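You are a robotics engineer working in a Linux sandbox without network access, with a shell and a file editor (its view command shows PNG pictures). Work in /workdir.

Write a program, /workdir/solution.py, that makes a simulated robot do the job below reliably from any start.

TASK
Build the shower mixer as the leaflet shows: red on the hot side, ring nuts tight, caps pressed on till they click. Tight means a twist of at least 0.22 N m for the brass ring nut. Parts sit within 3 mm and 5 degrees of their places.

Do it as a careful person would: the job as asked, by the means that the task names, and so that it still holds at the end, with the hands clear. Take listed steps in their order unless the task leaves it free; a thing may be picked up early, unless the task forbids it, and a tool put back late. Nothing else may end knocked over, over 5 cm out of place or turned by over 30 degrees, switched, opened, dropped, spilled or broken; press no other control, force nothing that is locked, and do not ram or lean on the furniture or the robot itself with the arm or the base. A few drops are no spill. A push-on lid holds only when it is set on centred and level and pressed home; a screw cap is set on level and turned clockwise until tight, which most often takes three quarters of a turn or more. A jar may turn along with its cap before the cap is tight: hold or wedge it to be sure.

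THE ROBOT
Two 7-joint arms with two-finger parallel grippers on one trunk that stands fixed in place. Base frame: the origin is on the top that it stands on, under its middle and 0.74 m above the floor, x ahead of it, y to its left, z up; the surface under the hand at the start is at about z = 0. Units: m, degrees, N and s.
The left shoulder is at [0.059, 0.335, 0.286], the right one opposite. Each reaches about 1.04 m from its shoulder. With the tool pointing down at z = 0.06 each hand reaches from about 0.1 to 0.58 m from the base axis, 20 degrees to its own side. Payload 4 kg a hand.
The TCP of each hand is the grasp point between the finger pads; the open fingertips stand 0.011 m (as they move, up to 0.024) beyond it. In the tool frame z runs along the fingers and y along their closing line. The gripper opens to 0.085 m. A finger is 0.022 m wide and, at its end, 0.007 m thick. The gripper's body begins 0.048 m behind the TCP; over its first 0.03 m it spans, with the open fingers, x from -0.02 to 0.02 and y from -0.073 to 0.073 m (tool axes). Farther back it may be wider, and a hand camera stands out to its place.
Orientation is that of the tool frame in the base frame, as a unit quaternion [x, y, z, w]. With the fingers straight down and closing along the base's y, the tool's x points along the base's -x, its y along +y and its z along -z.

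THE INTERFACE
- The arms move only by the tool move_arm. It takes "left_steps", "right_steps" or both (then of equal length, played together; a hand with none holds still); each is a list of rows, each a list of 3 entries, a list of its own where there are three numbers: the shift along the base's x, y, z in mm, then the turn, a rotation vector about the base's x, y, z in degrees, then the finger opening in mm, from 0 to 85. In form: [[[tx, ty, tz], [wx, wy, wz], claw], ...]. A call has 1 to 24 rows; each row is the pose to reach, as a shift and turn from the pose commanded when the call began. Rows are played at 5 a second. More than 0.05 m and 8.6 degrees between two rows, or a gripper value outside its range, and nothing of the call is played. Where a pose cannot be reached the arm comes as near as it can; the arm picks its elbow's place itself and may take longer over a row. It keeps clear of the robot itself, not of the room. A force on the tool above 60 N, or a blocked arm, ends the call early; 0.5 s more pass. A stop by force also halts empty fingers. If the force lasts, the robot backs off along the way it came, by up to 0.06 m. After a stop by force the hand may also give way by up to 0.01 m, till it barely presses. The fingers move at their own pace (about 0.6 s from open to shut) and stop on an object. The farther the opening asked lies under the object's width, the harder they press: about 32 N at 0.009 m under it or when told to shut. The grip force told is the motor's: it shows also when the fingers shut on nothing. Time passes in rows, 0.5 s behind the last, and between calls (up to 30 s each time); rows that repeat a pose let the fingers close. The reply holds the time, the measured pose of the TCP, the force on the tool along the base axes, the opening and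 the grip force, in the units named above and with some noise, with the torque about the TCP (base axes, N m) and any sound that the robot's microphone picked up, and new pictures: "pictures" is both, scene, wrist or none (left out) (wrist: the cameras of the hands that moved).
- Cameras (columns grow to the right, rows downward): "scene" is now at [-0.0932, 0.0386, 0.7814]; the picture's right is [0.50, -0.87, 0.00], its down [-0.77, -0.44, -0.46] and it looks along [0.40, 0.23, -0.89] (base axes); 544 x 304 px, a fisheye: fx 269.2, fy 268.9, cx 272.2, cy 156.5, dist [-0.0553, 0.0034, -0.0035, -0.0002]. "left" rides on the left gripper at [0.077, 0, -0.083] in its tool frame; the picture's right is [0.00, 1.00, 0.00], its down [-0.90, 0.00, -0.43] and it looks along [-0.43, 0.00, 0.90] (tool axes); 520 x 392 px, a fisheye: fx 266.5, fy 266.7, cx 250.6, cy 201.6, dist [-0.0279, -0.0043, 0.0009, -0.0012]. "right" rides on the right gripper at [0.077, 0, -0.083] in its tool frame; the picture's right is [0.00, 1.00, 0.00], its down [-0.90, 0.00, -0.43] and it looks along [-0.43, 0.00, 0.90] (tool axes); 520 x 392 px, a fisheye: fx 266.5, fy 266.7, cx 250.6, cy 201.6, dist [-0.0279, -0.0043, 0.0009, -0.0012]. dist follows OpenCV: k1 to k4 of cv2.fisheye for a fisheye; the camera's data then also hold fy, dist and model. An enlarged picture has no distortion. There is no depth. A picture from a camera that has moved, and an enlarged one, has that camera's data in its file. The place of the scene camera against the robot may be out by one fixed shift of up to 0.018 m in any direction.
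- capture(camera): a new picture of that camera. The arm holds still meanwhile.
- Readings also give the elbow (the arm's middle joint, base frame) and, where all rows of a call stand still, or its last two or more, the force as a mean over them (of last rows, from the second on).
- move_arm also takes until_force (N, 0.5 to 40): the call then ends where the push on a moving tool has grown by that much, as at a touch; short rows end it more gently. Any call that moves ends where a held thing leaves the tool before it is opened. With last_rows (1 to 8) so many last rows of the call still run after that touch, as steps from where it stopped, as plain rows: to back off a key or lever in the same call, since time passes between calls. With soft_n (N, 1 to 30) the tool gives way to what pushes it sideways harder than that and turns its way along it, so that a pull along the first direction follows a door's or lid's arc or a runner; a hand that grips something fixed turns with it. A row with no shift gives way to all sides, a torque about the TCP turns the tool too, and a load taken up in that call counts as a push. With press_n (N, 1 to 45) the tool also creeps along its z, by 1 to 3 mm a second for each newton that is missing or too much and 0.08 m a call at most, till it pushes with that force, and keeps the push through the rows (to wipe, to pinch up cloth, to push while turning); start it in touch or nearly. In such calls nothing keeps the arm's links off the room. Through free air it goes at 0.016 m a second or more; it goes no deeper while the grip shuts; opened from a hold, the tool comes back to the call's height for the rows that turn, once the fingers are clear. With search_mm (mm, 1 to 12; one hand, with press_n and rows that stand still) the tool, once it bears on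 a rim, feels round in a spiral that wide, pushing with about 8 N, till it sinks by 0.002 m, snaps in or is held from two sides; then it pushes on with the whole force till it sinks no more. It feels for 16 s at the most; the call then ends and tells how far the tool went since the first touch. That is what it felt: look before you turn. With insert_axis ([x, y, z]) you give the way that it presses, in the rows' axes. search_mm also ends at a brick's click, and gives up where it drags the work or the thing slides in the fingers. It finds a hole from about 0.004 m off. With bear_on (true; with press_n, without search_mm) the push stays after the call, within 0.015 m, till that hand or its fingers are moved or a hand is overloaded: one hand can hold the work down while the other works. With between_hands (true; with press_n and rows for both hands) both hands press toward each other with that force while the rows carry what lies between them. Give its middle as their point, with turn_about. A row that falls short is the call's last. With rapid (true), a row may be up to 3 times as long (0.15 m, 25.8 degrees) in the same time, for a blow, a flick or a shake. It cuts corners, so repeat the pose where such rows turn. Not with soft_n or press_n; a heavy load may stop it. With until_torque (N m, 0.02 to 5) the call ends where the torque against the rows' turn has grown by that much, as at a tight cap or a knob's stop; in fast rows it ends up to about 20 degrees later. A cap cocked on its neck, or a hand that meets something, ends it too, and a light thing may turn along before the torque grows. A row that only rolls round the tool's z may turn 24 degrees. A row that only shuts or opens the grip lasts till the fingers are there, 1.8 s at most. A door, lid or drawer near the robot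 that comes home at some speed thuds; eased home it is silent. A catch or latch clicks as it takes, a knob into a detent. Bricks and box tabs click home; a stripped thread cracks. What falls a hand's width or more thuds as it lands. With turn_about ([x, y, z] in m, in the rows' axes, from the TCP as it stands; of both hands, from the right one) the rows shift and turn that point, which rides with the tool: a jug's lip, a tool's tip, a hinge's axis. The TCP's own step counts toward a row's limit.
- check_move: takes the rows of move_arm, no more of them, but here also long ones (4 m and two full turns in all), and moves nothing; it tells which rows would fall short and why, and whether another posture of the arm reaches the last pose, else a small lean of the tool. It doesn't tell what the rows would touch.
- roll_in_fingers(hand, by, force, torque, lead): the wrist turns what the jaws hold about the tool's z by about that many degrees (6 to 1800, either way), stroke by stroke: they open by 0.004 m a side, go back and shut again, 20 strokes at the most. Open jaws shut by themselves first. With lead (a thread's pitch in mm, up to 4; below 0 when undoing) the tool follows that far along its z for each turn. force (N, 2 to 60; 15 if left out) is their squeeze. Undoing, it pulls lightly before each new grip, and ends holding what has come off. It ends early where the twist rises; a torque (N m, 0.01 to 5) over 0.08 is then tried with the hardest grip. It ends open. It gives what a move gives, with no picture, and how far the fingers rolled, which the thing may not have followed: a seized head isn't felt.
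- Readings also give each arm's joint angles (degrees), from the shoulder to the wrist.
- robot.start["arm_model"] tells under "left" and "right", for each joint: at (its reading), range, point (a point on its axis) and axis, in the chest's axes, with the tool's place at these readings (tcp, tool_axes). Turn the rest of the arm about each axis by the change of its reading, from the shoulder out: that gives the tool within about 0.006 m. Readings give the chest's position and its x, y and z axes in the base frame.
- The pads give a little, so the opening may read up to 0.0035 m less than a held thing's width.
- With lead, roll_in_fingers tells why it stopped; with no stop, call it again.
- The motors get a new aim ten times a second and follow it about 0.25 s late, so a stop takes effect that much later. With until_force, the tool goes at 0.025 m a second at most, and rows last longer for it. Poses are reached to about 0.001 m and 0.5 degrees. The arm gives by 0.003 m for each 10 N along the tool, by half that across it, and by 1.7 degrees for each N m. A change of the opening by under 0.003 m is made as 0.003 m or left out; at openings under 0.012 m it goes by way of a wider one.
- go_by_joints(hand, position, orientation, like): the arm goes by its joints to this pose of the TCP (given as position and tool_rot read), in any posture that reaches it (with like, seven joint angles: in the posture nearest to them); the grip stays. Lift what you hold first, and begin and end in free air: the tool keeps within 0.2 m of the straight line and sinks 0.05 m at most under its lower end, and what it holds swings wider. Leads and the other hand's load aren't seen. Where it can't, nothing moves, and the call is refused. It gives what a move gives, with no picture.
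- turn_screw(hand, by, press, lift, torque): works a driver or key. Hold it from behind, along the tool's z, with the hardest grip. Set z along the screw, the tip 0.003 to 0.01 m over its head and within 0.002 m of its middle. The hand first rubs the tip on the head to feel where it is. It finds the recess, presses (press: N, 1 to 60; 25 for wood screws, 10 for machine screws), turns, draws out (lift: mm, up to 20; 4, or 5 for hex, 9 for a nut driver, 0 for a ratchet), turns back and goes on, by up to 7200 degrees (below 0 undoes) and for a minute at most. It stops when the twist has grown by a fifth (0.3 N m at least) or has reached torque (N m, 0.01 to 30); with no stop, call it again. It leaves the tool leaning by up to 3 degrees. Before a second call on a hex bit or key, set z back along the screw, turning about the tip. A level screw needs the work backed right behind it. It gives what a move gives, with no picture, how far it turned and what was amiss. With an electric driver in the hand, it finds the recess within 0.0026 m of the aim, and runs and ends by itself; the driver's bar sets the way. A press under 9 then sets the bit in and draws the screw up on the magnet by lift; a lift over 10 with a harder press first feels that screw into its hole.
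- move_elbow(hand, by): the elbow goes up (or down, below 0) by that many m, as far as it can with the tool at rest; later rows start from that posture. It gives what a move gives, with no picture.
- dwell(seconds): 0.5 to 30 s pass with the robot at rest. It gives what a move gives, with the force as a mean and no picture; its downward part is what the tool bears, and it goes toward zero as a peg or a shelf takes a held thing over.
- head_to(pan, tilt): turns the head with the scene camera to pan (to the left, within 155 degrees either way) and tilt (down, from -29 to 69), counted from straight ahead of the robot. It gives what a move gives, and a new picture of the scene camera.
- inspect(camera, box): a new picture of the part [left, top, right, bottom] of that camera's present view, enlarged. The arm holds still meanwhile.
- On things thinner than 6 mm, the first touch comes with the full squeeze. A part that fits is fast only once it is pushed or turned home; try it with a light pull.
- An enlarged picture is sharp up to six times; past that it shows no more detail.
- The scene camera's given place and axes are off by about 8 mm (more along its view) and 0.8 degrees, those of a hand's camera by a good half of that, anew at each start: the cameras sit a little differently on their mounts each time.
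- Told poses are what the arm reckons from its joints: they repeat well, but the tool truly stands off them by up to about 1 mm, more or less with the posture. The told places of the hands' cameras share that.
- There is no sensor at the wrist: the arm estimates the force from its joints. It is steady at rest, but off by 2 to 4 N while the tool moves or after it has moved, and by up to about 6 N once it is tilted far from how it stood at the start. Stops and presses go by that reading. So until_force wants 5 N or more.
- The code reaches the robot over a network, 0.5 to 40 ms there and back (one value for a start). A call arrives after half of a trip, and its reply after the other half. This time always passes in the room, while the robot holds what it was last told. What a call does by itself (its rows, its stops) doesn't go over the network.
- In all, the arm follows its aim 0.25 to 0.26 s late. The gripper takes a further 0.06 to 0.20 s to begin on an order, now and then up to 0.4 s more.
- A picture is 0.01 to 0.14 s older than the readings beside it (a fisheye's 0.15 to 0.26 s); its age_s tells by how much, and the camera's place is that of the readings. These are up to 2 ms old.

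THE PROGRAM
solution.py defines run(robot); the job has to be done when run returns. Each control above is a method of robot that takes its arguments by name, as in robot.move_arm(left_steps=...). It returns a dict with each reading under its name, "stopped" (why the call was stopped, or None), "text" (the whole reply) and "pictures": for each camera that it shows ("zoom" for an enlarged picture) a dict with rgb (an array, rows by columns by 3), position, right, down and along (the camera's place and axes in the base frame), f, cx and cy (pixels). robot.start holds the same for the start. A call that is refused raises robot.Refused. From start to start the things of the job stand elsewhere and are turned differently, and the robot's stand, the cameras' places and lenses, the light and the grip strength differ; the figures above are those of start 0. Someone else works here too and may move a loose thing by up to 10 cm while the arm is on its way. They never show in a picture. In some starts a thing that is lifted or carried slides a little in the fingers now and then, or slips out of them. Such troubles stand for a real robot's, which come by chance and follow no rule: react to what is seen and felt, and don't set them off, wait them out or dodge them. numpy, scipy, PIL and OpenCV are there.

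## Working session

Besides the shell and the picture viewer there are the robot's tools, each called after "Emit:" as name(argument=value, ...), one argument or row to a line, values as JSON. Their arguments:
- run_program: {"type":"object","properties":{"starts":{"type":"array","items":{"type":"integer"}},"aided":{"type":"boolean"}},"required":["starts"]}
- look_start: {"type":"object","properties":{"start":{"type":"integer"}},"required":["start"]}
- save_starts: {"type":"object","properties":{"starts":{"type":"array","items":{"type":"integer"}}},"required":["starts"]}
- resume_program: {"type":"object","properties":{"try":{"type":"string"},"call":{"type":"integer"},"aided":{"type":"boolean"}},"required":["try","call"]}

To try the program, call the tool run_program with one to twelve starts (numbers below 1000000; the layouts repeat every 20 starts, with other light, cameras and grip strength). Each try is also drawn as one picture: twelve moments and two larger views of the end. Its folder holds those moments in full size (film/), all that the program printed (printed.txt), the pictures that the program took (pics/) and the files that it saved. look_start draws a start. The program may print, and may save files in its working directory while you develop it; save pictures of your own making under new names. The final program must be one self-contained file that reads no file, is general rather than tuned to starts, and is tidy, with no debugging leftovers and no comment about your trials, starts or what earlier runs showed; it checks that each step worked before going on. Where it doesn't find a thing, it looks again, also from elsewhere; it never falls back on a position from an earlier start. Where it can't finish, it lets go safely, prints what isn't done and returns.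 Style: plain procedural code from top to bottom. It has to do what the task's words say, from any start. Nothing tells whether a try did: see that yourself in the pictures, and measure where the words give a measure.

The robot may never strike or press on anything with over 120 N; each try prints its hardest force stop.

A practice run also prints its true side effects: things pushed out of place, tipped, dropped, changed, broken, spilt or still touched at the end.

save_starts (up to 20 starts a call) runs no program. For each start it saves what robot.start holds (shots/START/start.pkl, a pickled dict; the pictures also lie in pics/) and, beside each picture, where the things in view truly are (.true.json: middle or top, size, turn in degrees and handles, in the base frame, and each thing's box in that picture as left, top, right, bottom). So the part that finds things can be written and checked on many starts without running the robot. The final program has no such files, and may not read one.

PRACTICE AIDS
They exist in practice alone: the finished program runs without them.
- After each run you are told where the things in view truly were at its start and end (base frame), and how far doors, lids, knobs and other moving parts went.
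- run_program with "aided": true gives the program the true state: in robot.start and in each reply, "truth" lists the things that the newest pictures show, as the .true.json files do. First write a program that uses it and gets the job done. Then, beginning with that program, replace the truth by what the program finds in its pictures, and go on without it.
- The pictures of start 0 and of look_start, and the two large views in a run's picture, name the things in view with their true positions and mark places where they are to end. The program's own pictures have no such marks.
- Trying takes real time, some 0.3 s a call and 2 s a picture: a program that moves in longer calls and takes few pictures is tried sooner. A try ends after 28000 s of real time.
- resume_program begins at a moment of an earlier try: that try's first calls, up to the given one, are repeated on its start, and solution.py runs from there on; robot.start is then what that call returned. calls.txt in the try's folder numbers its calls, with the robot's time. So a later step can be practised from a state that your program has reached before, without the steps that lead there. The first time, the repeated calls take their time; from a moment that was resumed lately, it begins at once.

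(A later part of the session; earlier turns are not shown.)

```bash
cd /workdir && cat dev/p_task.py dev/d_log.py
```

```text
# ---------------------------------------------------------------- fetching a part

def mixer():
    """All that stands of the mixer, as things that hide others."""
    return [("body", state["body"]), *state["built"]]


def sight_part(hand, part, span):
    """Takes a close look at a part and renews its pose."""
    shape, pose = part["shape"], part["pose"]
    view = take_view(hand, pose[0] + height_of(shape) / 2 * UP, radius_of(shape) + span + 0.008)
    pose, score = locate(view, shape, pose, span, (0.002, 0.002, 0.0007, 0, 0, 2 * (shape == "plate")), among=mixer())
    mark(view, shape, pose, score)  #D
    note("sight", shape, pose[0] * 1000, (pose[0] - part["pose"][0]) * 1000, score)  #D
    if score < 0.5 or (shape in COLOURS and colour_of(view, shape, pose) != part["colour"]):
        return False
    part["pose"] = pose
    return True


def pick(hand, part, heading, lean):
    """Grips a part, looking again on the way down. Gives the part's pose in the tool's axes, or None."""
    shape = part["shape"]
    width, lowest = HANDLING[shape][:2]
    turn = heading - yaw_of(part["pose"][1])
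    above = height_of(shape) - lowest + 0.01

    def aim(height):
        position, axes = grip_pose(shape, part["pose"][0], yaw_of(part["pose"][1]) + turn, lean)
        return position + height * UP, axes

    state["opening"][hand] = width + 0.01
    if travel(hand, *aim(CRUISE - aim(0)[0][2])):
        if not sight_part(hand, part, 0.012):
            return None
        line(hand, *aim(above))
        if not sight_part(hand, part, 0.004):
            return None
        line(hand, *aim(0), step=0.005, until_force=7)
        if np.linalg.norm(reading(hand, "position") - aim(0)[0]) < 0.002:
            set_opening(hand, max(width - 0.012, 0))
            if abs(reading(hand, "width") - width + 0.001) < 0.003:
                position, axes = tool_pose(hand)
                return (part["pose"][0] - position) @ axes * [1, 0, 1], axes.T @ part["pose"][1]
            set_opening(hand, width + 0.01)
    state["failed"].append((hand, part["pose"][0], heading))
    return None


def holding(hand):
    return reading(hand, "grasp_force") > 5 and reading(hand, "width") > state["opening"][hand] + 0.003


def held_pose(hand, grip):
    position, axes = tool_pose(hand)
    return position + axes @ grip[0], axes @ grip[1]


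def tool_for(grip, pose):
    """The tool's pose that gives the held part this pose."""
    axes = pose[1] @ grip[1].T
    return pose[0] - axes @ grip[0], axes


def sight_held(hand, view, shape, grip):
    """Measures how a part sits in the fingers; it may have slid or swivelled there."""
    position, axes = tool_pose(hand)
    foot, part_axes = held_pose(hand, grip)
    slack = (0.002, 0.001, 0.002, 1, 4, 1.0 * (shape == "plate"))
    pose, score = locate(view, shape, (foot, part_axes), 0.004, slack, axes)
    if score < 0.62:
        contact = position + tip_reach(HANDLING[shape][0]) * axes[:, 2]
        tries = []
        for slide in (-0.004, 0, 0.004, 0.008, 0.012):
            for swivel in (-20, -10, 0, 10, 20):
                turn = Rotation.from_rotvec(swivel * axes[:, 1], degrees=True).as_matrix()
                guess = (contact + turn @ (foot - contact) + slide * axes[:, 2], turn @ part_axes)
                tries.append(search(view, shape, guess, axes.T[:2], 0.012))
        tries = [refine(view, shape, guess, slack, axes) for guess, _ in sorted(tries, key=lambda fit: -fit[1])[:4]]
        pose, score = max(tries + [(pose, score)], key=lambda fit: fit[1])
    mark(view, shape, pose, score)  #D
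    note("held", shape, ((pose[0] - position) @ axes - grip[0]) * 1000, turn_between(part_axes, pose[1]) @ axes, score)  #D
    return ((pose[0] - position) @ axes, axes.T @ pose[1]) if score > 0.4 else grip


def find_part(shape, colour):
    """The loose parts of this kind; looks over the bench again if none is known."""
    for heading in (None, 0, 70, -70):
        if heading is not None:
            survey(heading)
        parts = [part for part in state["loose"] if (part["shape"], part["colour"]) == (shape, colour)]
        if parts:
            break
    return parts


def forget(part):
    state["loose"] = [other for other in state["loose"] if other is not part]


def look_round(point):
    scan(look_down("left", point, 0.17), np.r_[point[:2], 0], 0.16)


# ---------------------------------------------------------------- putting a part on

def offer(hand, shape, socket, grip, heading, lean):
    """Sights the held part and its place in one picture, then lowers it. Gives its grip once it rests there, or None."""
    rest, home = HANDLING[shape][2:]
    base = "socket" if "cartridge" in shape else "short cartridge" if socket == MIDDLE else "long cartridge"
    base_pose = (socket_at(socket, SOCKET_TOP if base == "socket" else HANDLING[base][3]), LEVEL)
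    top = base_pose[0][2] + height_of("long cartridge" if shape == "plate" else base)
    others = [thing for thing in mixer() if np.linalg.norm(thing[1][0] - base_pose[0]) > 0.003]
    upright = turned(heading + yaw_of(attitude(0, lean) @ grip[1]))
    aside = np.zeros(3) if base == "socket" else [-0.05, 0, 0] if shape == "plate" else turned(heading) @ [-0.03, 0, 0]
    if shape == "plate":
        upright = turned(yaw_of(state["body"][1]) + 180 * round((yaw_of(upright) - yaw_of(state["body"][1])) / 180))
    position, axes = tool_for(grip, (np.r_[base_pose[0][:2], top + 0.025] + aside, upright))
    if not travel(hand, np.r_[position[:2], CRUISE], axes):
        state["failed"].append((hand, base_pose[0], heading))
        return None
    for attempt in range(4):
        line(hand, *tool_for(grip, (np.r_[base_pose[0][:2], top + 0.016] + aside, upright)))
        if not holding(hand):
            return None
        view = take_view(hand, np.r_[base_pose[0][:2], top + 0.01] + np.divide(aside, 2), radius_of(shape) + 0.022)
        grip = sight_held(hand, view, shape, grip)
        found, score = locate(view, base, base_pose, 0.004, (0.001, 0.001, 0.0002, 0, 0, 0), among=others + [(shape, held_pose(hand, grip))])
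        mark(view, base, found, score)  #D
        note("target", (found[0] - base_pose[0]) * 1000, score)  #D
        spot = (found if score > 0.45 else base_pose)[0][:2]
        line(hand, *tool_for(grip, (np.r_[spot, top + 0.007], upright)))
        depth = rest + 0.002 if "cap" in shape else rest - 0.003
        line(hand, *tool_for(grip, (np.r_[spot, depth], upright)), step=0.004, until_force=7)
        note("foot", held_pose(hand, grip)[0] * 1000)  #D
        if holding(hand) and held_pose(hand, grip)[0][2] > rest + 0.0028:
            play(hand, [tool_pose(hand)] * 10, press_n=10, search_mm=3, insert_axis=[0, 0, -1])
            note("foot", held_pose(hand, grip)[0] * 1000)  #D
        if not holding(hand):
            return None
        if held_pose(hand, grip)[0][2] < rest + 0.0028:
            return grip
        rise(hand, reading(hand, "position")[2] + top + 0.016 - held_pose(hand, grip)[0][2])
    state["failed"].append((hand, base_pose[0], heading))
    return None


def let_go(hand):
    set_opening(hand, min(reading(hand, "width") + 0.012, 0.085))
    rise(hand, 0.17)


def put_back(hand, part, grip, heading, lean):
    """Stands the held part where it came from."""
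    position, axes = tool_for(grip, (part["pose"][0], turned(yaw_of(attitude(heading, lean) @ grip[1]))))
    if travel(hand, np.r_[position[:2], CRUISE], axes):
        line(hand, position + 0.025 * UP, axes)
        line(hand, position - 0.004 * UP, axes, step=0.004, until_force=7)
        let_go(hand)


def push_cartridge(hand, shape, grip):
    """Pushes a held cartridge past its seal, as hard as it needs, down to the socket's floor."""
    for force in (22, 24, 30, 34, 40, 45, 45):
        play(hand, [tool_pose(hand)] * 12, press_n=force, insert_axis=[0, 0, -1])
        note("foot", held_pose(hand, grip)[0] * 1000)  #D
        if held_pose(hand, grip)[0][2] < HANDLING[shape][3] + 0.0007:
            return True
    return False


def push_cap(hand, forces):
    """Presses down harder and harder until a click is heard."""
    for force in forces:
        if not state["clicked"]:
            play(hand, [tool_pose(hand)] * 8, press_n=force, insert_axis=[0, 0, -1])
    return state["clicked"]


def press_cap(part):
    """Presses a cap that rests on its stem with the tips of the shut fingers."""
    shape = part["shape"]
    _, hand, _, heading, _ = plan_grip(part, part["pose"], [0])
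    axes = attitude(heading)
    state["opening"][hand] = 0.05
    if not (travel(hand, np.r_[part["pose"][0][:2], CRUISE], axes) and sight_part(hand, part, 0.004)):
        return False
    set_opening(hand, 0.0)
    line(hand, part["pose"][0] + (height_of(shape) + tip_reach(0) + 0.004) * UP, axes)
    push_cap(hand, (15, 26, 34, 40, 45, 45))
    rise(hand)
    set_opening(hand, 0.05)
    return state["clicked"]


def tighten(hand):
    """Screws the held nut down until the twist has risen to the torque wanted."""
    for _ in range(4):
        reply = call("roll_in_fingers", hand=hand, by=1200, lead=NUT_PITCH, torque=NUT_TORQUE, force=20)
        if "torque asked" in reply["text"]:
            return True
    return False


def on_mixer(hand, shape, socket):
    """The pose of such a part on this socket, if the hand's camera sees one there."""
    rest, home = HANDLING[shape][2:]
    view = take_view(hand, socket_at(socket, home + height_of(shape) / 2), radius_of(shape) + 0.015)
    fits = [locate(view, shape, (socket_at(socket, height), state["body"][1]), 0.004, (0.002, 0.002, 0.003, 1, 1, 0.5), among=mixer())
            for height in np.arange(home, rest + 0.001, 0.004)]
    pose, score = max(fits, key=lambda fit: fit[1])
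    mark(view, shape, pose, score)  #D
    note("check", (pose[0] - socket_at(socket, home)) * 1000, turn_between(state["body"][1], pose[1]), score)  #D
    return pose if score > 0.5 and np.hypot(*(pose[0] - socket_at(socket, 0))[:2]) < 0.004 else None


def install(shape, colour, socket):
    """Fetches a part, puts it on, makes it fast and checks it."""
    rest, home = HANDLING[shape][2:]
    seat = (socket_at(socket, home), state["body"][1])
    pose = None
    for attempt in range(10):
        fast = False
        state["clicked"] = False
        if pose is None:
            plans = [(plan_grip(part, seat), part) for part in find_part(shape, colour)]
            if not plans:
                return False
            (cost, hand, lean, heading, place_heading), part = min(plans, key=lambda plan: plan[0][0])
            grip = pick(hand, part, heading, lean) if np.isfinite(cost) else None
            forget(part)
            if grip is None:
                look_round(part["pose"][0])
                continue
            resting = offer(hand, shape, socket, grip, place_heading, lean)
            if resting is None and holding(hand):
                put_back(hand, part, grip, heading, lean)
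                look_round(part["pose"][0])
                continue
            if resting is None:
                state["opening"][hand] = 0.05
                travel(hand, np.r_[seat[0][:2], CRUISE], attitude(place_heading, lean))
            elif "cartridge" in shape:
                fast = push_cartridge(hand, shape, resting)
            elif "cap" in shape:
                fast = push_cap(hand, (14, 24))
            elif shape == "nut":
                fast = lean == 0 and tighten(hand)
            else:
                fast = True
        else:
            part = {"shape": shape, "colour": colour, "pose": (pose[0], seat[1])}
            if "cap" in shape:
                fast = press_cap(part)
                hand = next(hand for hand in SHOULDER if hand not in state["parked"])
            else:
                _, hand, lean, heading, _ = plan_grip(part, seat, [0] if shape == "nut" else range(0, 41, 5))
                grip = pick(hand, part, heading, lean)
                if grip is not None:
                    fast = tighten(hand) if shape == "nut" else push_cartridge(hand, shape, grip)
        let_go(hand)
        pose = on_mixer(hand, shape, socket)
        if pose is not None and (fast or rest == home) and pose[0][2] < home + 0.0028:
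            state["built"].append((shape, seat))
            return True
    return False


def begin(robot):
    state.update(robot=robot, start=robot.start, now=robot.start, parked=set(), aim={}, clicked=False, trays={}, loose=[],
                 built=[], failed=[], mount={hand: np.zeros(6) for hand in SHOULDER},
                 grey={hand: np.ones(3) for hand in SHOULDER}, opening={hand: 0.085 for hand in SHOULDER})


def build():
    while len(state["built"]) < len(LEAFLET):
        checkpoint(f"s{len(state['built'])}")  #D
        if not install(*LEAFLET[len(state["built"])][1:]):
            break
    for hand in SHOULDER:
        park(hand)
    undone = [step[0] for step in LEAFLET[len(state["built"]):]]
    print("Not done: " + ", ".join(undone) if undone else "The mixer is built.")


def run(robot):
    begin(robot)
    find_body()
    calibrate("right")
    calibrate("left")
    survey(0)
    build()


# ---- development only
import pickle, time, traceback
np.set_printoptions(precision=4, suppress=True, linewidth=200)
LOGF = open('log.txt', 'w'); VIEWS = []; NCALL = [0]
def fmt(a):
    if isinstance(a, (float, np.floating)): return f"{a:.4g}"
    if isinstance(a, np.ndarray): return '[' + ' '.join(f"{v:.4g}" if abs(v) > 5e-5 else '0' for v in a.ravel()) + ']'
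    if isinstance(a, (list, tuple)): return '(' + ', '.join(fmt(v) for v in a) + ')'
    return str(a)
def note(*a):
    LOGF.write('# ' + ' '.join(fmt(v) for v in a) + '\n'); LOGF.flush()
_call = call
def call(control, **k):
    try:
        r = _call(control, **k)
    except Exception as e:
        note('REFUSED', control, e); raise
    NCALL[0] += 1
    h = k.get('hand') or k.get('camera') or ('left' if 'left_steps' in k else 'right')
    if control != 'inspect' and h + '_position' in r:
        p, a = tool_pose(h); c = arm_coordinates(h, p, a)
        o = {n: v for n, v in k.items() if 'steps' not in n and n != 'hand'}
        extra = [l for l in r['text'].split('\n') if l.strip() and not l.startswith(('left_', 'right_', 'clock', 'chest', 'head pan', 'left joints allow', 'right joints allow'))]
        extra = [l.replace('the force on the tool changed by as much as was asked', 'TOUCH').split('; the commanded pose')[0] for l in extra if not l.startswith('stops so far')]
        LOGF.write(f"{NCALL[0]} {control[:4]} {h[0]} t{r['clock']} p{(p*1000).round(1).tolist()} hd{wrap(c[3]+c[1]):.1f} ln{c[4]:.1f} rl{c[5]:.1f} F{r[h+'_force']} T{r[h+'_ft_torque']} w{r[h+'_width']*1000:.1f} g{r[h+'_grasp_force']} j{[round(v) for v in r[h+'_joint angles']]} e{r[h+'_elbow'][2]:.2f} {o or ''} {'>> ' + ' | '.join(extra) if extra else ''}\n".replace(', ', ' '))
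        LOGF.flush()
    return r
_take_view = take_view
def take_view(hand, point, radius):
    v = _take_view(hand, point, radius)
    VIEWS.append(dict(n=NCALL[0], hand=hand, pic={k: x for k, x in v['picture'].items() if k != 'rgb'}, png=cv2.imencode('.png', v['rgb'])[1], tool=v['tool'], opening=v['opening'], point=np.array(point), radius=radius, mount=state['mount'][hand].copy(), grey=state['grey'][hand].copy(), fits=[], built=list(state['built'])))
    v['log'] = VIEWS[-1]
    LOGF.write(f"{NCALL[0]} view {len(VIEWS)-1}\n")
    return v
def mark(view, shape, pose, score):
    view['log']['fits'].append((shape, pose, score))
CK = {}
def checkpoint(tag):
    CK[tag] = pickle.dumps(dict({k: v for k, v in state.items() if k not in ('robot', 'now', 'masks', 'start')}, ncall=NCALL[0], clock=state['now']['clock'],
        start={k: (v if k != 'pictures' else {h: dict(p, rgb=p['rgb'].shape) for h, p in v.items()}) for k, v in state['start'].items() if k not in ('truth', 'arm_model')}))
    note('CHECKPOINT', tag, NCALL[0])
def restore(robot, blob):
    s = pickle.loads(blob); NCALL[0] = s.pop('ncall')
    for p in s['start']['pictures'].values(): p['rgb'] = np.zeros(p['rgb'], np.uint8)
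    state.update(s); state['aim'] = {}; state['robot'] = robot; state['now'] = robot.start
_run = run
def run(robot):
    t = time.process_time()
    try:
        (globals().get('experiment') or _run)(robot)
    except Exception:
        note(traceback.format_exc()); print(traceback.format_exc()[-600:])
    finally:
        note('cpu', time.process_time() - t)
        pickle.dump(dict(views=VIEWS, ck=CK), open('log.pkl', 'wb'))
```

```bash
cd /workdir && cat dev/p_vision.py; ls dev runs | head -120
```

```text
# ---------------------------------------------------------------- pictures

def camera_of(picture, mount):
    """The picture's camera, corrected by how the camera really sits on its mount."""
    axes = Rotation.from_matrix(np.array([picture["right"], picture["down"], picture["along"]], float).T).as_matrix()
    return {"origin": np.array(picture["position"]) + axes @ mount[:3],
            "axes": axes @ Rotation.from_rotvec(mount[3:]).as_matrix(),
            "focal": np.array([picture["f"], picture.get("fy", picture["f"])]),
            "middle": np.array([picture["cx"], picture["cy"]]), "dist": picture.get("dist")}


def project(camera, points):
    local = (points - camera["origin"]) @ camera["axes"]
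    if camera["dist"] is None:
        scale = 1 / np.maximum(local[..., 2], 1e-3)
    else:
        radius = np.hypot(local[..., 0], local[..., 1]) + 1e-12
        angle = np.arctan2(radius, local[..., 2])
        scale = angle * np.polyval(np.r_[camera["dist"][::-1], 1], angle ** 2) / radius
    return camera["middle"] + camera["focal"] * local[..., :2] * scale[..., None]


def edge_map(rgb, faintest=1.6):
    """Thin edges, as the cosine and sine of twice the direction of their normal."""
    image = cv2.GaussianBlur(rgb.astype(np.float32), (0, 0), 1.0)
    gx, gy = cv2.Sobel(image, -1, 1, 0) / 8, cv2.Sobel(image, -1, 0, 1) / 8
    a, b = (gx * gx - gy * gy).mean(2), (2 * gx * gy).mean(2)
    power, angle = np.hypot(a, b), 0.5 * np.arctan2(b, a)
    rows, columns = np.indices(power.shape, dtype=np.float32)
    ahead, behind = (cv2.remap(power, columns + s * np.cos(angle), rows + s * np.sin(angle), cv2.INTER_LINEAR,
                               borderMode=cv2.BORDER_REPLICATE) for s in (1, -1))
    weight = ((power >= ahead) & (power > behind)) / (power + faintest ** 2)
    return np.dstack([weight * a, weight * b]).astype(np.float32)


def make_view(hand, picture, tool, opening):
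    view = camera_of(picture, state["mount"][hand])
    view.update(picture=picture, rgb=picture["rgb"], edges=edge_map(picture["rgb"]), blurred={}, hand=hand, tool=tool, opening=opening)
    return view


def take_view(hand, point, radius):
    """An enlarged picture of what lies within radius of the point."""
    position, axes = tool_pose(hand)
    start = state["start"]["pictures"][hand]
    start_axes = Rotation.from_quat(state["start"][f"{hand}_tool_rot"]).as_matrix()
    wide = camera_of(start, state["mount"][hand])
    wide["origin"] = position + axes @ start_axes.T @ (wide["origin"] - state["start"][f"{hand}_position"])
    wide["axes"] = axes @ start_axes.T @ wide["axes"]
    half = max(np.arctan(radius / np.linalg.norm(point - wide["origin"])) * start["f"], 36)
    size = np.array(start["rgb"].shape[1::-1])
    middle = np.clip(project(wide, point), 10, size - 10)
    box = np.r_[np.maximum(middle - half, 0), np.minimum(middle + half, size)]
    picture = call("inspect", camera=hand, box=[int(v) for v in box])["pictures"]["zoom"]
    return make_view(hand, picture, (position, axes), float(reading(hand, "width")))


def pixel_size(view, point):
    return np.linalg.norm(point - view["origin"]) / view["focal"][0]


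def agreement(view, pixels, normals, blur):
    """How well the picture's edges agree (-1 to 1) with edges of these normals at these pixels."""
    if blur not in view["blurred"]:
        view["blurred"][blur] = cv2.GaussianBlur(view["edges"], (0, 0), blur) * blur * 2.5
    grid = pixels.reshape(-1, pixels.shape[-2], 2).astype(np.float32)
    found = cv2.remap(view["blurred"][blur], grid, None, cv2.INTER_LINEAR).reshape(pixels.shape)
    across, down = normals[..., 0], normals[..., 1]
    return np.clip(found[..., 0] * (across ** 2 - down ** 2) + found[..., 1] * 2 * across * down, -1, 1)


# ---------------------------------------------------------------- models of the parts

def solids_of(shape):
    """The turned sections that make up a shape, with their offsets."""
    if shape in ROWS:
        return [(ROWS[shape], np.array([k * SPACING, 0, 0])) for k in (-1, 0, 1)]
    return [(shape, np.zeros(3))] if shape in SECTIONS else []


def section_mask(name):
    """The inside of a section on a grid of 0.1 mm, heights counted from -30 mm."""
    masks = state.setdefault("masks", {})
    if name not in masks:
        corners = np.array(SECTIONS[name][0] + SECTIONS[name][1])
        mask = cv2.fillPoly(np.zeros((1200, 300), np.uint8), [np.round((corners + [0, 30]) * 10).astype(np.int32)], 1)
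        masks[name] = cv2.erode(mask, np.ones((5, 5), np.uint8)).astype(bool)
    return masks[name]


def hidden(view, points, things):
    """Which points lie behind the hand or behind one of the things (shape, pose)."""
    rays = view["origin"] - points
    rays /= np.linalg.norm(rays, axis=1, keepdims=True)
    result = np.zeros(len(points), bool)
    position, axes = view["tool"]
    starts, directions = (points - position) @ axes, rays @ axes + 1e-12
    for low, high in hand_boxes(view["opening"])[:-1]:
        first, second = (low - starts) / directions, (high - starts) / directions
        result |= np.maximum(np.minimum(first, second).max(1), 0.001) < np.maximum(first, second).min(1)
    for shape, (position, axes) in things:
        for name, offset in solids_of(shape):
            starts, directions = (points - position) @ axes - offset, rays @ axes
            nearest = np.clip(-(starts[:, :2] * directions[:, :2]).sum(1) / ((directions[:, :2] ** 2).sum(1) + 1e-9), 0, 0.1)
            near = ~result & (np.linalg.norm(starts[:, :2] + nearest[:, None] * directions[:, :2], axis=1) < 0.029)
            path = starts[near, None] + np.arange(0.0006, 0.1, 0.0008)[:, None] * directions[near, None]
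            radius = np.minimum(np.hypot(path[..., 0], path[..., 1]) * 1e4, 299).astype(int)
            result[near] = section_mask(name)[np.clip(path[..., 2] * 1e4 + 300, 0, 1199).astype(int), radius].any(1)
    return result


def outline(view, shape, pose, among=()):
    """Points on the visible edges of a shape and the edges' directions, in the shape's own axes."""
    position, axes = pose
    eye = (view["origin"] - position) @ axes
    points, tangents, lines = [], [], []
    for name, offset in solids_of(shape):
        corners = np.array(SECTIONS[name][0]) / 1000
        for radius, height in corners:
            angle = np.linspace(0, 2 * np.pi, int(24 + radius * 3500), endpoint=False)
            points.append(offset + np.c_[radius * np.cos(angle), radius * np.sin(angle), np.full(len(angle), height)])
            tangents.append(np.c_[-np.sin(angle), np.cos(angle), 0 * angle])
        toward = eye - offset
        for (radius, low), (next_radius, high) in zip(corners, corners[1:]):
            if radius == next_radius and high > low and np.hypot(*toward[:2]) > 2 * radius:
                for side in (1, -1):
                    angle = np.arctan2(toward[1], toward[0]) + side * np.arccos(radius / np.hypot(*toward[:2]))
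                    foot = offset + radius * np.array([np.cos(angle), np.sin(angle), 0])
                    lines.append((foot + low * UP, foot + high * UP, 0.001 * np.linalg.norm(toward) / np.hypot(*toward[:2])))
    if shape in RECTANGLES:
        length, width, height = RECTANGLES[shape]
        corners = np.array([[x * length / 2, y * width / 2, height] for x, y in ((1, 1), (-1, 1), (-1, -1), (1, -1))])
        lines += [(corners[k - 1], corners[k], 0.003) for k in range(4)]
    for first, last, pitch in lines:
        count = int(np.linalg.norm(last - first) / pitch) + 1
        points.append(first + (np.arange(count)[:, None] + 0.5) / count * (last - first))
        tangents.append(np.tile((last - first) / np.linalg.norm(last - first), (count, 1)))
    points, tangents = np.concatenate(points), np.concatenate(tangents)
    placed = position + points @ axes.T
    pixels = project(view, placed)
    inside = ((pixels > 3) & (pixels < np.array(view["rgb"].shape[1::-1]) - 4)).all(1)
    seen = inside & ~hidden(view, placed, [(shape, pose), *among])
    return points[seen], tangents[seen]


def draw(view, pose, points, tangents):
    """Pixels and normals of an outline."""
    placed = pose[0] + points @ pose[1].T
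    pixels = project(view, placed)
    along = project(view, placed + 1e-4 * tangents @ pose[1].T) - pixels
    along /= np.linalg.norm(along, axis=-1, keepdims=True) + 1e-12
    return pixels, np.stack([-along[..., 1], along[..., 0]], -1)


def search(view, shape, pose, directions, span, among=()):
    """The best of the poses shifted by up to span along two directions, and how well it agrees."""
    points, tangents = outline(view, shape, pose, among)
    if len(points) < 20:
        return pose, 0.0
    every = len(points) // 130 + 1
    points, tangents = points[::every], tangents[::every]
    normals = draw(view, pose, points, tangents)[1]
    pixel = pixel_size(view, pose[0])
    blur = float(np.clip(round(span / pixel / 30), 1.5, 4))
    steps = np.linspace(-span, span, 2 * min(int(span / pixel / blur) + 1, 40) + 1)
    shifts = np.stack(np.meshgrid(steps, steps), -1).reshape(-1, 2) @ np.asarray(directions)
    scores = agreement(view, project(view, pose[0] + shifts[:, None] + points @ pose[1].T), normals, blur).mean(1)
    return (pose[0] + shifts[scores.argmax()], pose[1]), float(scores.max())


def refine(view, shape, pose, slack, frame=LEVEL, among=(), prior=None):
    """Fits the outline to the nearest edges. Slack is the doubt (3 shifts, 3 turns about the frame's axes) in the prior."""
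    prior = prior or pose
    scale = np.r_[slack[:3], np.radians(slack[3:])] + 1e-9

    def posed(x):
        return (prior[0] + frame @ (x[:3] * scale[:3]), Rotation.from_rotvec(frame @ (x[3:] * scale[3:])).as_matrix() @ prior[1])

    x = np.r_[(pose[0] - prior[0]) @ frame, np.radians(turn_between(prior[1], pose[1])) @ frame] / scale
    x[scale < 1e-8] = 0
    for window in (4, 3, 2, 2, 1.5, 1.5, 1.2):
        if window in (4, 2):
            points, tangents = outline(view, shape, posed(x), among)
            if len(points) < 20:
                return pose, 0.0
        pixels, normals = draw(view, posed(x), points, tangents)
        offsets = np.arange(-2 * window, 2 * window + 0.1, 0.25)
        found = agreement(view, pixels[:, None] + offsets[:, None] * normals[:, None], normals[:, None], 0.9)
        best = (found * np.exp(-0.5 * (offsets / (2 * window)) ** 2)).argmax(1)
        near = np.maximum(found, 0) ** 2 * (np.abs(offsets - offsets[best, None]) < 1.3)
        error = (near * offsets).sum(1) / (near.sum(1) + 1e-9)
        weight = np.maximum(found[np.arange(len(best)), best], 0) ** 2 / (1 + (error / window) ** 2) ** 2
        weight *= 40 / len(points)
        slope = np.stack([((draw(view, posed(x + 0.01 * unit), points, tangents)[0] - pixels) * normals).sum(1) / 0.01
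                          for unit in np.eye(6)], 1)
        x += np.linalg.solve(slope.T @ (slope * weight[:, None]) + np.eye(6), slope.T @ (weight * error) - x)
    return posed(x), float(agreement(view, *draw(view, posed(x), points, tangents), 1.2).mean())


def ring_map(view, name, height, middle, span, pitch):
    """Seen from above round middle: how well a section's level circles agree at each place, if it stands at height."""
    steps = np.arange(-span, span, pitch)
    east, north = np.meshgrid(middle[0] + steps, middle[1] + steps)
    total, length = 0, 0
    for radius, rise in np.array(RINGS[name]) / 1000:
        pixels = project(view, np.dstack([east, north, np.full(east.shape, height + rise)])).astype(np.float32)
        edges = edge_map(cv2.remap(view["rgb"], pixels, None, cv2.INTER_LINEAR, borderMode=cv2.BORDER_REPLICATE))
        reach = int(radius / pitch) + 4
        y, x = np.mgrid[-reach:reach + 1, -reach:reach + 1]
        ring, angle = np.exp(-0.5 * (np.hypot(x, y) - radius / pitch) ** 2 / 0.8), 2 * np.arctan2(y, x)
        total = total + (cv2.filter2D(edges[..., 0], -1, ring * np.cos(angle)) + cv2.filter2D(edges[..., 1], -1, ring * np.sin(angle)))
        length += 2 * np.pi * radius / pitch
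    return total / length, east, north


def peaks(scores, count):
    tops = np.argwhere(scores == cv2.dilate(scores, np.ones((15, 15), np.uint8)))
    return [tuple(top) for top in tops[np.argsort(-scores[tops[:, 0], tops[:, 1]])[:count]]]


def turned(yaw):
    return Rotation.from_euler("z", yaw, degrees=True).as_matrix()


def yaw_of(axes):
    return np.degrees(np.arctan2(axes[1, 0], axes[0, 0]))


def row_guesses(view, shape, height, middle, span):
    """Likely poses of a thing with three openings in a row."""
    pitch = max(pixel_size(view, middle), span / 330)
    rings, east, north = ring_map(view, ROWS[shape], height, middle, span, pitch)
    spread = cv2.dilate(rings, np.ones((5, 5), np.uint8))
    angles = np.radians(np.arange(0, 180, 0.5))
    guesses = []
    for top in peaks(rings, 12):
        ends = [(np.array(top[::-1]) + side * SPACING / pitch * np.c_[np.cos(angles), np.sin(angles)]) for side in (1, -1)]
        first, second = (cv2.remap(spread + 0.2 * rings, end[None].astype(np.float32), None, cv2.INTER_LINEAR)[0] for end in ends)
        scores = rings[top] + first + second + np.minimum(first, second)
        guesses.append((scores.max(), (np.array([east[top], north[top], height]), turned(np.degrees(angles[scores.argmax()])))))
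    return [pose for _, pose in sorted(guesses, key=lambda guess: -guess[0])[:3]]


def tint_at(view, points):
    pixels = project(view, np.asarray(points))[None].astype(np.float32)
    return np.median(cv2.remap(view["rgb"], pixels, None, cv2.INTER_LINEAR)[0], axis=0).astype(float)


def colour_at(view, points):
    """Names the colour that the picture shows at these points."""
    red, green, blue = tint_at(view, points) / state["grey"][view["hand"]]
    if red > 1.3 * green and green - blue < 0.35 * (red - blue):
        return "red"
    if blue > 1.3 * red and blue > red + 25:
        return "blue"
    return "brass" if red > 1.5 * blue else "plain"


def colour_of(view, shape, pose):
    """The colour of a cartridge's collar or of another part's top."""
    position, axes = pose
    if "cartridge" in shape:
        toward = (view["origin"] - position) @ axes * [1, 1, 0]
        toward /= np.linalg.norm(toward) + 1e-9
        spots = [0.008 * toward + height * UP for height in (0.03, 0.036, 0.042, 0.047)] + [0.006 * toward + 0.0505 * UP]
    else:
        top = max(height for _, height in SECTIONS[shape][0])
        radius = max(radius for radius, height in SECTIONS[shape][0] if height == top) - 2.5
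        spots = [np.array([radius * np.cos(angle), radius * np.sin(angle), top]) / 1000 for angle in range(6)]
    return colour_at(view, position + np.array(spots) @ axes.T)


def spot_parts(view, middle, span):
    """Everything round middle that looks like a loose part, as (score, shape, colour, pose)."""
    found = []
    pitch = max(0.8 * pixel_size(view, middle), span / 330)
    for shape in RINGS:
        if shape in ROWS.values():
            continue
        rings, east, north = ring_map(view, shape, 0.003, middle, span, pitch)
        for top in peaks(rings, 7):
            guess = (np.array([east[top], north[top], 0.003]), LEVEL)
            if rings[top] > 0.15:
                pose, score = refine(view, shape, guess, (0.003, 0.003, 0.0015, 0, 0, 0))
                found.append((score + 0.5 * rings[top], shape, colour_of(view, shape, pose), pose))
    for guess in row_guesses(view, "plate", 0.011, middle, span):
        pose, score = refine(view, "plate", guess, (0.003, 0.003, 0.003, 0, 0, 2))
        found.append((1.5 * score, "plate", "plain", pose))
    return found


def spot_tray(view, shape, middle, yaw):
    """The best fit of a tray's rim near middle."""
    fits = [search(view, shape, (np.r_[middle[:2], 0.011], turned(yaw + turn)), LEVEL[:2], 0.09) for turn in range(-20, 21, 2)]
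    return refine(view, shape, max(fits, key=lambda fit: fit[1])[0], (0.003, 0.003, 0, 0, 0, 2))
dev:
an.py
blob.py
build.sh
ck.py
corr17.npy
d_log.py
e1.py
e10.py
e11.py
e12.py
e2.py
e3.py
e4.py
e5.py
e6.py
e7.py
e8.py
e9.py
g1.py
g2.py
g3.py
kin.py
lm.py
load.py
lv.py
mont.py
mount0.npy
mount11.npy
mount13.npy
mount14.npy
p_bench.py
p_head.py
p_motion.py
p_task.py
p_vision.py
sol_v1.py
t1.py
t2.py
t3.py
vis0.py
x2.py
x5.py
xlib.py

runs:
002_start1
003_start1
004_start1
005_start17
006_start17
007_start0
007_start11
007_start13
007_start14
008_start17
009_start17
010_start17
011_start17
012_start17
013_start17
014_start17
015_start17
016_start17
017_start17
018_start17
019_start17
020_start20
020_start31
020_start33
```

```bash
cd /workdir && cat dev/kin.py; python3 -c "
import pickle
d=pickle.load(open('shots/11/start.pkl','rb'))
import pprint; pprint.pprint(d['arm_model'],width=200)
print(d.keys())
"; ls shots
```

```text
import numpy as np,pickle
from scipy.spatial.transform import Rotation as R
def fk(m,q):
    Rm=np.eye(3); t=np.zeros(3); pts=[];ax=[]
    for i in range(7):
        p=Rm@m['point'][i]+t; a=Rm@m['axis'][i]; pts.append(p); ax.append(a)
        D=R.from_rotvec(a/np.linalg.norm(a)*np.radians(q[i]-m['at'][i])).as_matrix()
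        Rm=D@Rm; t=D@(t-p)+p
    return Rm@m['tcp']+t, Rm@np.array(m['tool_axes']).T, np.array(pts), np.array(ax)
if __name__=='__main__':
    st=pickle.load(open('shots/1/start.pkl','rb')); m=st['arm_model']['left']; c=np.array(st['chest position'])
    for q in ([9.4, -1.7, 25.6, 145.2, -4.1, 27.5, -160.0],[108.1, 32.2, 86.3, 130.6, -41.7, 45.7, -175.3],[0,0,0,0,0,0,0],[0,20,0,100,0,60,0]):
        p,M,pts,ax=fk(m,q); print(q,(p+c).round(4),M.round(2).tolist(),np.linalg.norm(pts[5]-pts[1]).round(4),np.linalg.norm(pts[5]-p).round(4))
    m=st['arm_model']['right']
    for q in ([0,20,0,100,0,60,0],[0,20,0,100,0,60,30]):
        p,M,pts,ax=fk(m,q); print(q,(p+c).round(4),M.round(2).tolist())
    m=st['arm_model']['left']
    p,M,pts,ax=fk(m,[0,20,0,100,0,60,30]);print(M.round(2).tolist())
{'left': {'at': [1.81, 22.58, 43.31, 80.76, -15.41, 82.63, -138.74],
          'axis': [[0.0, 0.0, -1.0], [0.0315, 0.9995, 0.0], [0.3838, -0.0121, 0.9234], [-0.6102, 0.7472, 0.2634], [0.7457, 0.6539, -0.1275], [-0.6593, 0.7519, -0.0002], [0.0008, 0.0004, -1.0]],
          'point': [[0.06, 0.33, -0.1283], [0.0602, 0.3354, 0.0], [0.1411, 0.3392, 0.1943], [0.2257, 0.3319, 0.3869], [0.3851, 0.4634, 0.3586], [0.4642, 0.5326, 0.3451], [0.4644, 0.5325, 0.1777]],
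          'range': [[-175.0, 175.0], [-126.0, 126.0], [-175.0, 175.0], [2.0, 145.0], [-175.0, 175.0], [-117.0, 117.0], [-175.0, 175.0]],
          'slides': [False, False, False, False, False, False, False],
          'tcp': [0.4645, 0.5326, 0.0356],
          'tool_axes': [[-1.0, 0.0001, -0.0008], [0.0001, 1.0, 0.0004], [0.0008, 0.0004, -1.0]]},
 'right': {'at': [52.21, 26.05, 1.95, 68.5, -0.93, 85.46, 129.47],
           'axis': [[0.0, 0.0, 1.0], [-0.7902, 0.6128, 0.0], [-0.2691, -0.347, -0.8984], [-0.771, 0.6366, -0.0149], [-0.6356, -0.768, 0.0791], [-0.7703, 0.6377, 0.0012], [0.0009, -0.0008, 1.0]],
           'point': [[0.06, -0.33, -0.1283], [0.0642, -0.3333, 0.0], [0.1259, -0.2642, 0.189], [0.1776, -0.1871, 0.378], [0.3052, -0.023, 0.3614], [0.3724, 0.0585, 0.353], [0.3721, 0.0587, 0.1855]],
           'range': [[-175.0, 175.0], [-126.0, 126.0], [-175.0, 175.0], [2.0, 145.0], [-175.0, 175.0], [-117.0, 117.0], [-175.0, 175.0]],
           'slides': [False, False, False, False, False, False, False],
           'tcp': [0.3719, 0.0588, 0.0435],
           'tool_axes': [[-1.0, 0.0026, 0.0009], [0.0026, 1.0, 0.0008], [-0.0009, 0.0008, -1.0]]}}
dict_keys(['stopped', 'text', 'clock', 'left_position', 'left_tool_rot', 'left_force', 'left_ft_torque', 'left_width', 'left_grasp_force', 'left_joint angles', 'left_elbow', 'right_position', 'right_tool_rot', 'right_force', 'right_ft_torque', 'right_width', 'right_grasp_force', 'right_joint angles', 'right_elbow', 'chest position', 'chest axes', 'head pan, tilt', 'pictures', 'arm_model'])
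0
1
10
11
12
13
14
15
16
17
18
19
2
3
4
5
6
7
8
9
```

```bash
cd /workdir && grep -n "" runs/020_start31/log.txt | awk 'NR>=1' | cut -c1-230 | grep -n -i -E "plan|CHECK|REFUS|short|limit|body|elbow" | head -70; ls runs/020_start31
```

```text
6:6:# body [0.2622 0.1632 0.06028] 90.08 0.7552 (red, blue)
57:57:# scan br.nut[228, 429, 4]1.35 br.nut[228, 496, 4]1.30 br.nut[229, 361, 4]1.30 bl.long c[301, 489, 4]1.00 re.long c[343, 298, 0]0.99 bl.index [162, 464, 4]0.99 re.index [162, 394, 4]0.95 pl.short [301, 369, 4]0.91
60:60:# scan br.nut[228, 361, 4]1.12 pl.sleeve[352, 24, 0]1.11 re.long c[342, 298, 0]0.92 pl.short [300, 369, 4]0.86 br.nut[228, 429, 4]1.35 br.nut[228, 496, 4]1.30 bl.long c[301, 489, 4]1.00 bl.index [162, 464, 4]0.99 re.index [162,
66:66:# CHECKPOINT s0 47
67:67:# plan long cartridge [0.3416 0.2977 0] ((23.28, left, 5, 307.5, 225.3), (24.32, left, 10, 307.5, 225.3))
92:92:# check [0.2414 0.03216 1.179] [0.3136 0.2134 0] 0.7542
93:93:# CHECKPOINT s1 64
94:94:# plan short cartridge [0.2995 0.3685 0.004] ((21.68, left, 0, 7.5, 307.8), (22.54, left, 5, 97.5, 315.3))
99:99:# sight short cartridge [300 368.6 4.116] [0.4451 0.04038 0.1161] 0.6887
102:102:# sight short cartridge [300.3 368.9 4.727] [0.3067 0.2652 0.6113] 0.6581
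109:109:# held short cartridge [0.2755 0.655 0.8372] [0.2895 0.4966 0] 0.6847
119:119:# check [-0.3389 -0.3235 0.1103] [0.1913 0.3519 0] 0.6941
120:120:# CHECKPOINT s2 82
121:121:# plan long cartridge [0.3006 0.4888 0.004] ((21.69, left, 0, 30, 307.8), (22.09, left, 5, 22.5, 292.8))
145:145:# check [-0.3312 -0.263 -0.2399] [0.06947 0.1593 0] 0.7691
146:146:# CHECKPOINT s3 99
147:147:# plan nut [0.2277 0.3607 0.004] ((18.93, left, 25, 255, 240.3), (18.99, left, 30, 262.5, 255.3))
148:148:# plan nut [0.2284 0.4288 0.004] ((16.97, left, 20, 277.5, 240.3), (17.15, left, 15, 262.5, 435.3))
149:149:# plan nut [0.2283 0.4964 0.004] ((16.88, left, 15, 270, 435.3), (17.03, left, 20, 270, 240.3))
172:172:# check [0.9247 -0.839 5.771] [-0.03105 0.1866 0] 0.7068
173:173:# plan nut [0.2606 0.2431 0.05377] ((26.55, right, 0, 127.8, 435.3), (inf, left, 0, 0, 0))
192:192:# check [-0.4259 -0.6588 -0.4224] [0.1612 0.0125 0] 0.782
193:193:# CHECKPOINT s4 132
194:194:# plan nut [0.2277 0.3607 0.004] ((23.5, left, 25, 255, 435.3), (26.28, left, 30, 262.5, 247.8))
195:195:# plan nut [0.2284 0.4288 0.004] ((17.32, left, 15, 262.5, 435.3), (19.34, left, 20, 277.5, 435.3))
229:229:# plan nut [0.2289 0.3614 0.004] ((34.72, left, 30, 262.5, 187.8), (35.48, left, 25, 255, 187.8))
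230:230:# plan nut [0.2281 0.4294 0.004] ((30.24, left, 20, 277.5, 180.3), (30.37, right, 35, 135, 180.3))
253:253:# check [0.5275 0.7342 4.319] [0.1159 -0.1473 0] 0.8131
254:254:# plan nut [0.2605 0.1697 0.05232] ((14.14, right, 0, 412.8, 435.3), (24.22, left, 0, 315.3, 300.3))
272:272:# check [-1.275 -1.248 -0.1151] [-0.06256 0.1711 0] 0.7271
273:273:# CHECKPOINT s5 194
274:274:# plan nut [0.2289 0.3614 0.004] ((22.33, left, 25, 255, 255.3), (23.15, left, 30, 262.5, 255.3))
299:299:# check [-0.0595 0.1731 4.231] [0.2409 0.1481 0] 0.7925
300:300:# plan nut [0.2603 0.09416 0.05223] ((23.71, left, 0, 285.3, 285.3), (27.73, right, 0, 97.78, 435.3))
313:313:# check [-0.02267 0.5722 4.987] [0.001272 0.1066 0] 0.7609
314:314:# plan nut [0.2603 0.09456 0.05299] ((27, right, 0, 97.78, 435.3), (37.51, left, 0, 225.3, 240.3))
332:332:# check [-1.837 -0.7589 -0.8455] [-0.1374 0.02798 0] 0.7103
333:333:# CHECKPOINT s6 238
334:334:# plan plate [0.3005 -0.1206 0.0115] ((11.33, right, 0, 90.22, 90.28), (13.12, right, 5, 90.22, 90.28))
357:357:# check [-0.08289 -0.6562 0.3867] [-0.2208 0.03375 0.2481] 0.8087
358:358:# CHECKPOINT s7 255
359:359:# plan sleeve [0.2288 -0.1208 0.004] ((8.04, right, 0, 2.481e-20, 360.3), (9.937, right, 5, 2.481e-20, 360.3))
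360:360:# plan sleeve [0.3504 0.025 0] ((36.38, right, 30, 67.5, 165.3), (38.82, right, 35, 67.5, 165.3))
382:382:# check [1.545 -1.654 -0.2343] [-0.02571 -0.1087 0] 0.7432
383:383:# CHECKPOINT s8 271
384:384:# plan sleeve [0.3504 0.025 0] ((36.2, right, 30, 67.5, 390.3), (38.61, right, 35, 67.5, 390.3))
407:407:# check [-0.5695 -1.283 -0.4886] [-0.1412 -0.06481 0] 0.7989
408:408:# CHECKPOINT s9 288
409:409:# plan handle [0.1602 -0.04618 0.004] ((2.154, right, 0, 37.5, 435.3), (3.941, right, 5, 37.5, 427.8))
410:410:# plan handle [0.1605 -0.1263 0.004] ((4.47, right, 5, 187.5, 427.8), (5.848, left, 0, 330, 322.8))
432:432:# check [1.126 -1.237 0.5446] [0.006964 0.1958 -0.0001894] 0.744
433:433:# CHECKPOINT s10 304
434:434:# plan handle [0.1605 -0.1263 0.004] ((4.043, right, 5, 187.5, 427.8), (5.732, right, 10, 165, 427.8))
456:456:# check [-0.2089 -1.441 -0.6023] [-0.09287 0.1983 8.928e-05] 0.7731
457:457:# CHECKPOINT s11 320
458:458:# plan index cap [0.1626 0.3937 0.004] ((inf, left, 0, 0, 330.3), (inf, left, 5, 0, 292.8))
467:467:# plan index cap [0.1627 0.3942 0.004] ((inf, left, 0, 0, 330.3), (inf, left, 5, 0, 292.8))
472:472:# plan index cap [0.1628 0.3942 0.004] ((inf, left, 0, 0, 330.3), (inf, left, 5, 0, 292.8))
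477:477:# plan index cap [0.1628 0.3941 0.004] ((inf, left, 0, 0, 330.3), (inf, left, 5, 0, 292.8))
482:482:# plan index cap [0.1629 0.3941 0.004] ((inf, left, 0, 0, 330.3), (inf, left, 5, 0, 292.8))
487:487:# plan index cap [0.1631 0.3941 0.004] ((36.04, left, 40, 292.5, 405.3), (inf, left, 0, 0, 330.3))
536:536:# scan bl.index [163, 465, 4]0.96 pl.short [300, 491, 4]0.80 pl.divert[190, -204, 4]1.06
540:540:# scan bl.index [163, 465, 4]0.96 pl.short [300, 491, 4]0.80 pl.divert[190, -204, 4]1.06
549:549:# scan pl.divert[188, -204, 4]1.02 bl.index [163, 465, 4]0.96 pl.short [300, 491, 4]0.80
calls.txt
film
film.png
log.pkl
log.txt
pics
printed.txt
solution.py
```

Emit:
look_start(
  start=31,
)

```text
clock: 0.0
left_position: [0.4182, 0.6253, 0.262]
left_tool_rot: [0.001, 1.0, 0.0, 0.0]
left_force: [0.1, 0.0, -0.3]
left_ft_torque: [-0.01, 0.03, 0.03]
left_width: 0.0853
left_grasp_force: 0.0
left_joint angles: [-27.9, 23.6, 17.5, 85.8, -7.3, 71.8, -133.6]
left_elbow: [0.2079, 0.414, 0.6711]
right_position: [0.375, 0.0275, 0.3418]
right_tool_rot: [0.0, 1.0, 0.001, 0.0]
right_force: [0.0, 0.1, 0.1]
right_ft_torque: [-0.01, 0.0, 0.0]
right_width: 0.0853
right_grasp_force: 0.0
right_joint angles: [48.5, 22.7, 0.1, 71.4, -0.1, 85.8, 131.6]
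right_elbow: [0.172, -0.2118, 0.6739]
chest position: [-0.0, 0.0001, 0.2858]
chest axes: [[1.0, -0.0004, 0.0], [0.0004, 1.0, 0.0], [0.0, 0.0, 1.0]]
head pan, tilt: [-12.8, 68.8]
pictures: runs/021_start31/pics/000_scene.png, runs/021_start31/pics/000_right.png, runs/021_start31/pics/000_left.png
```

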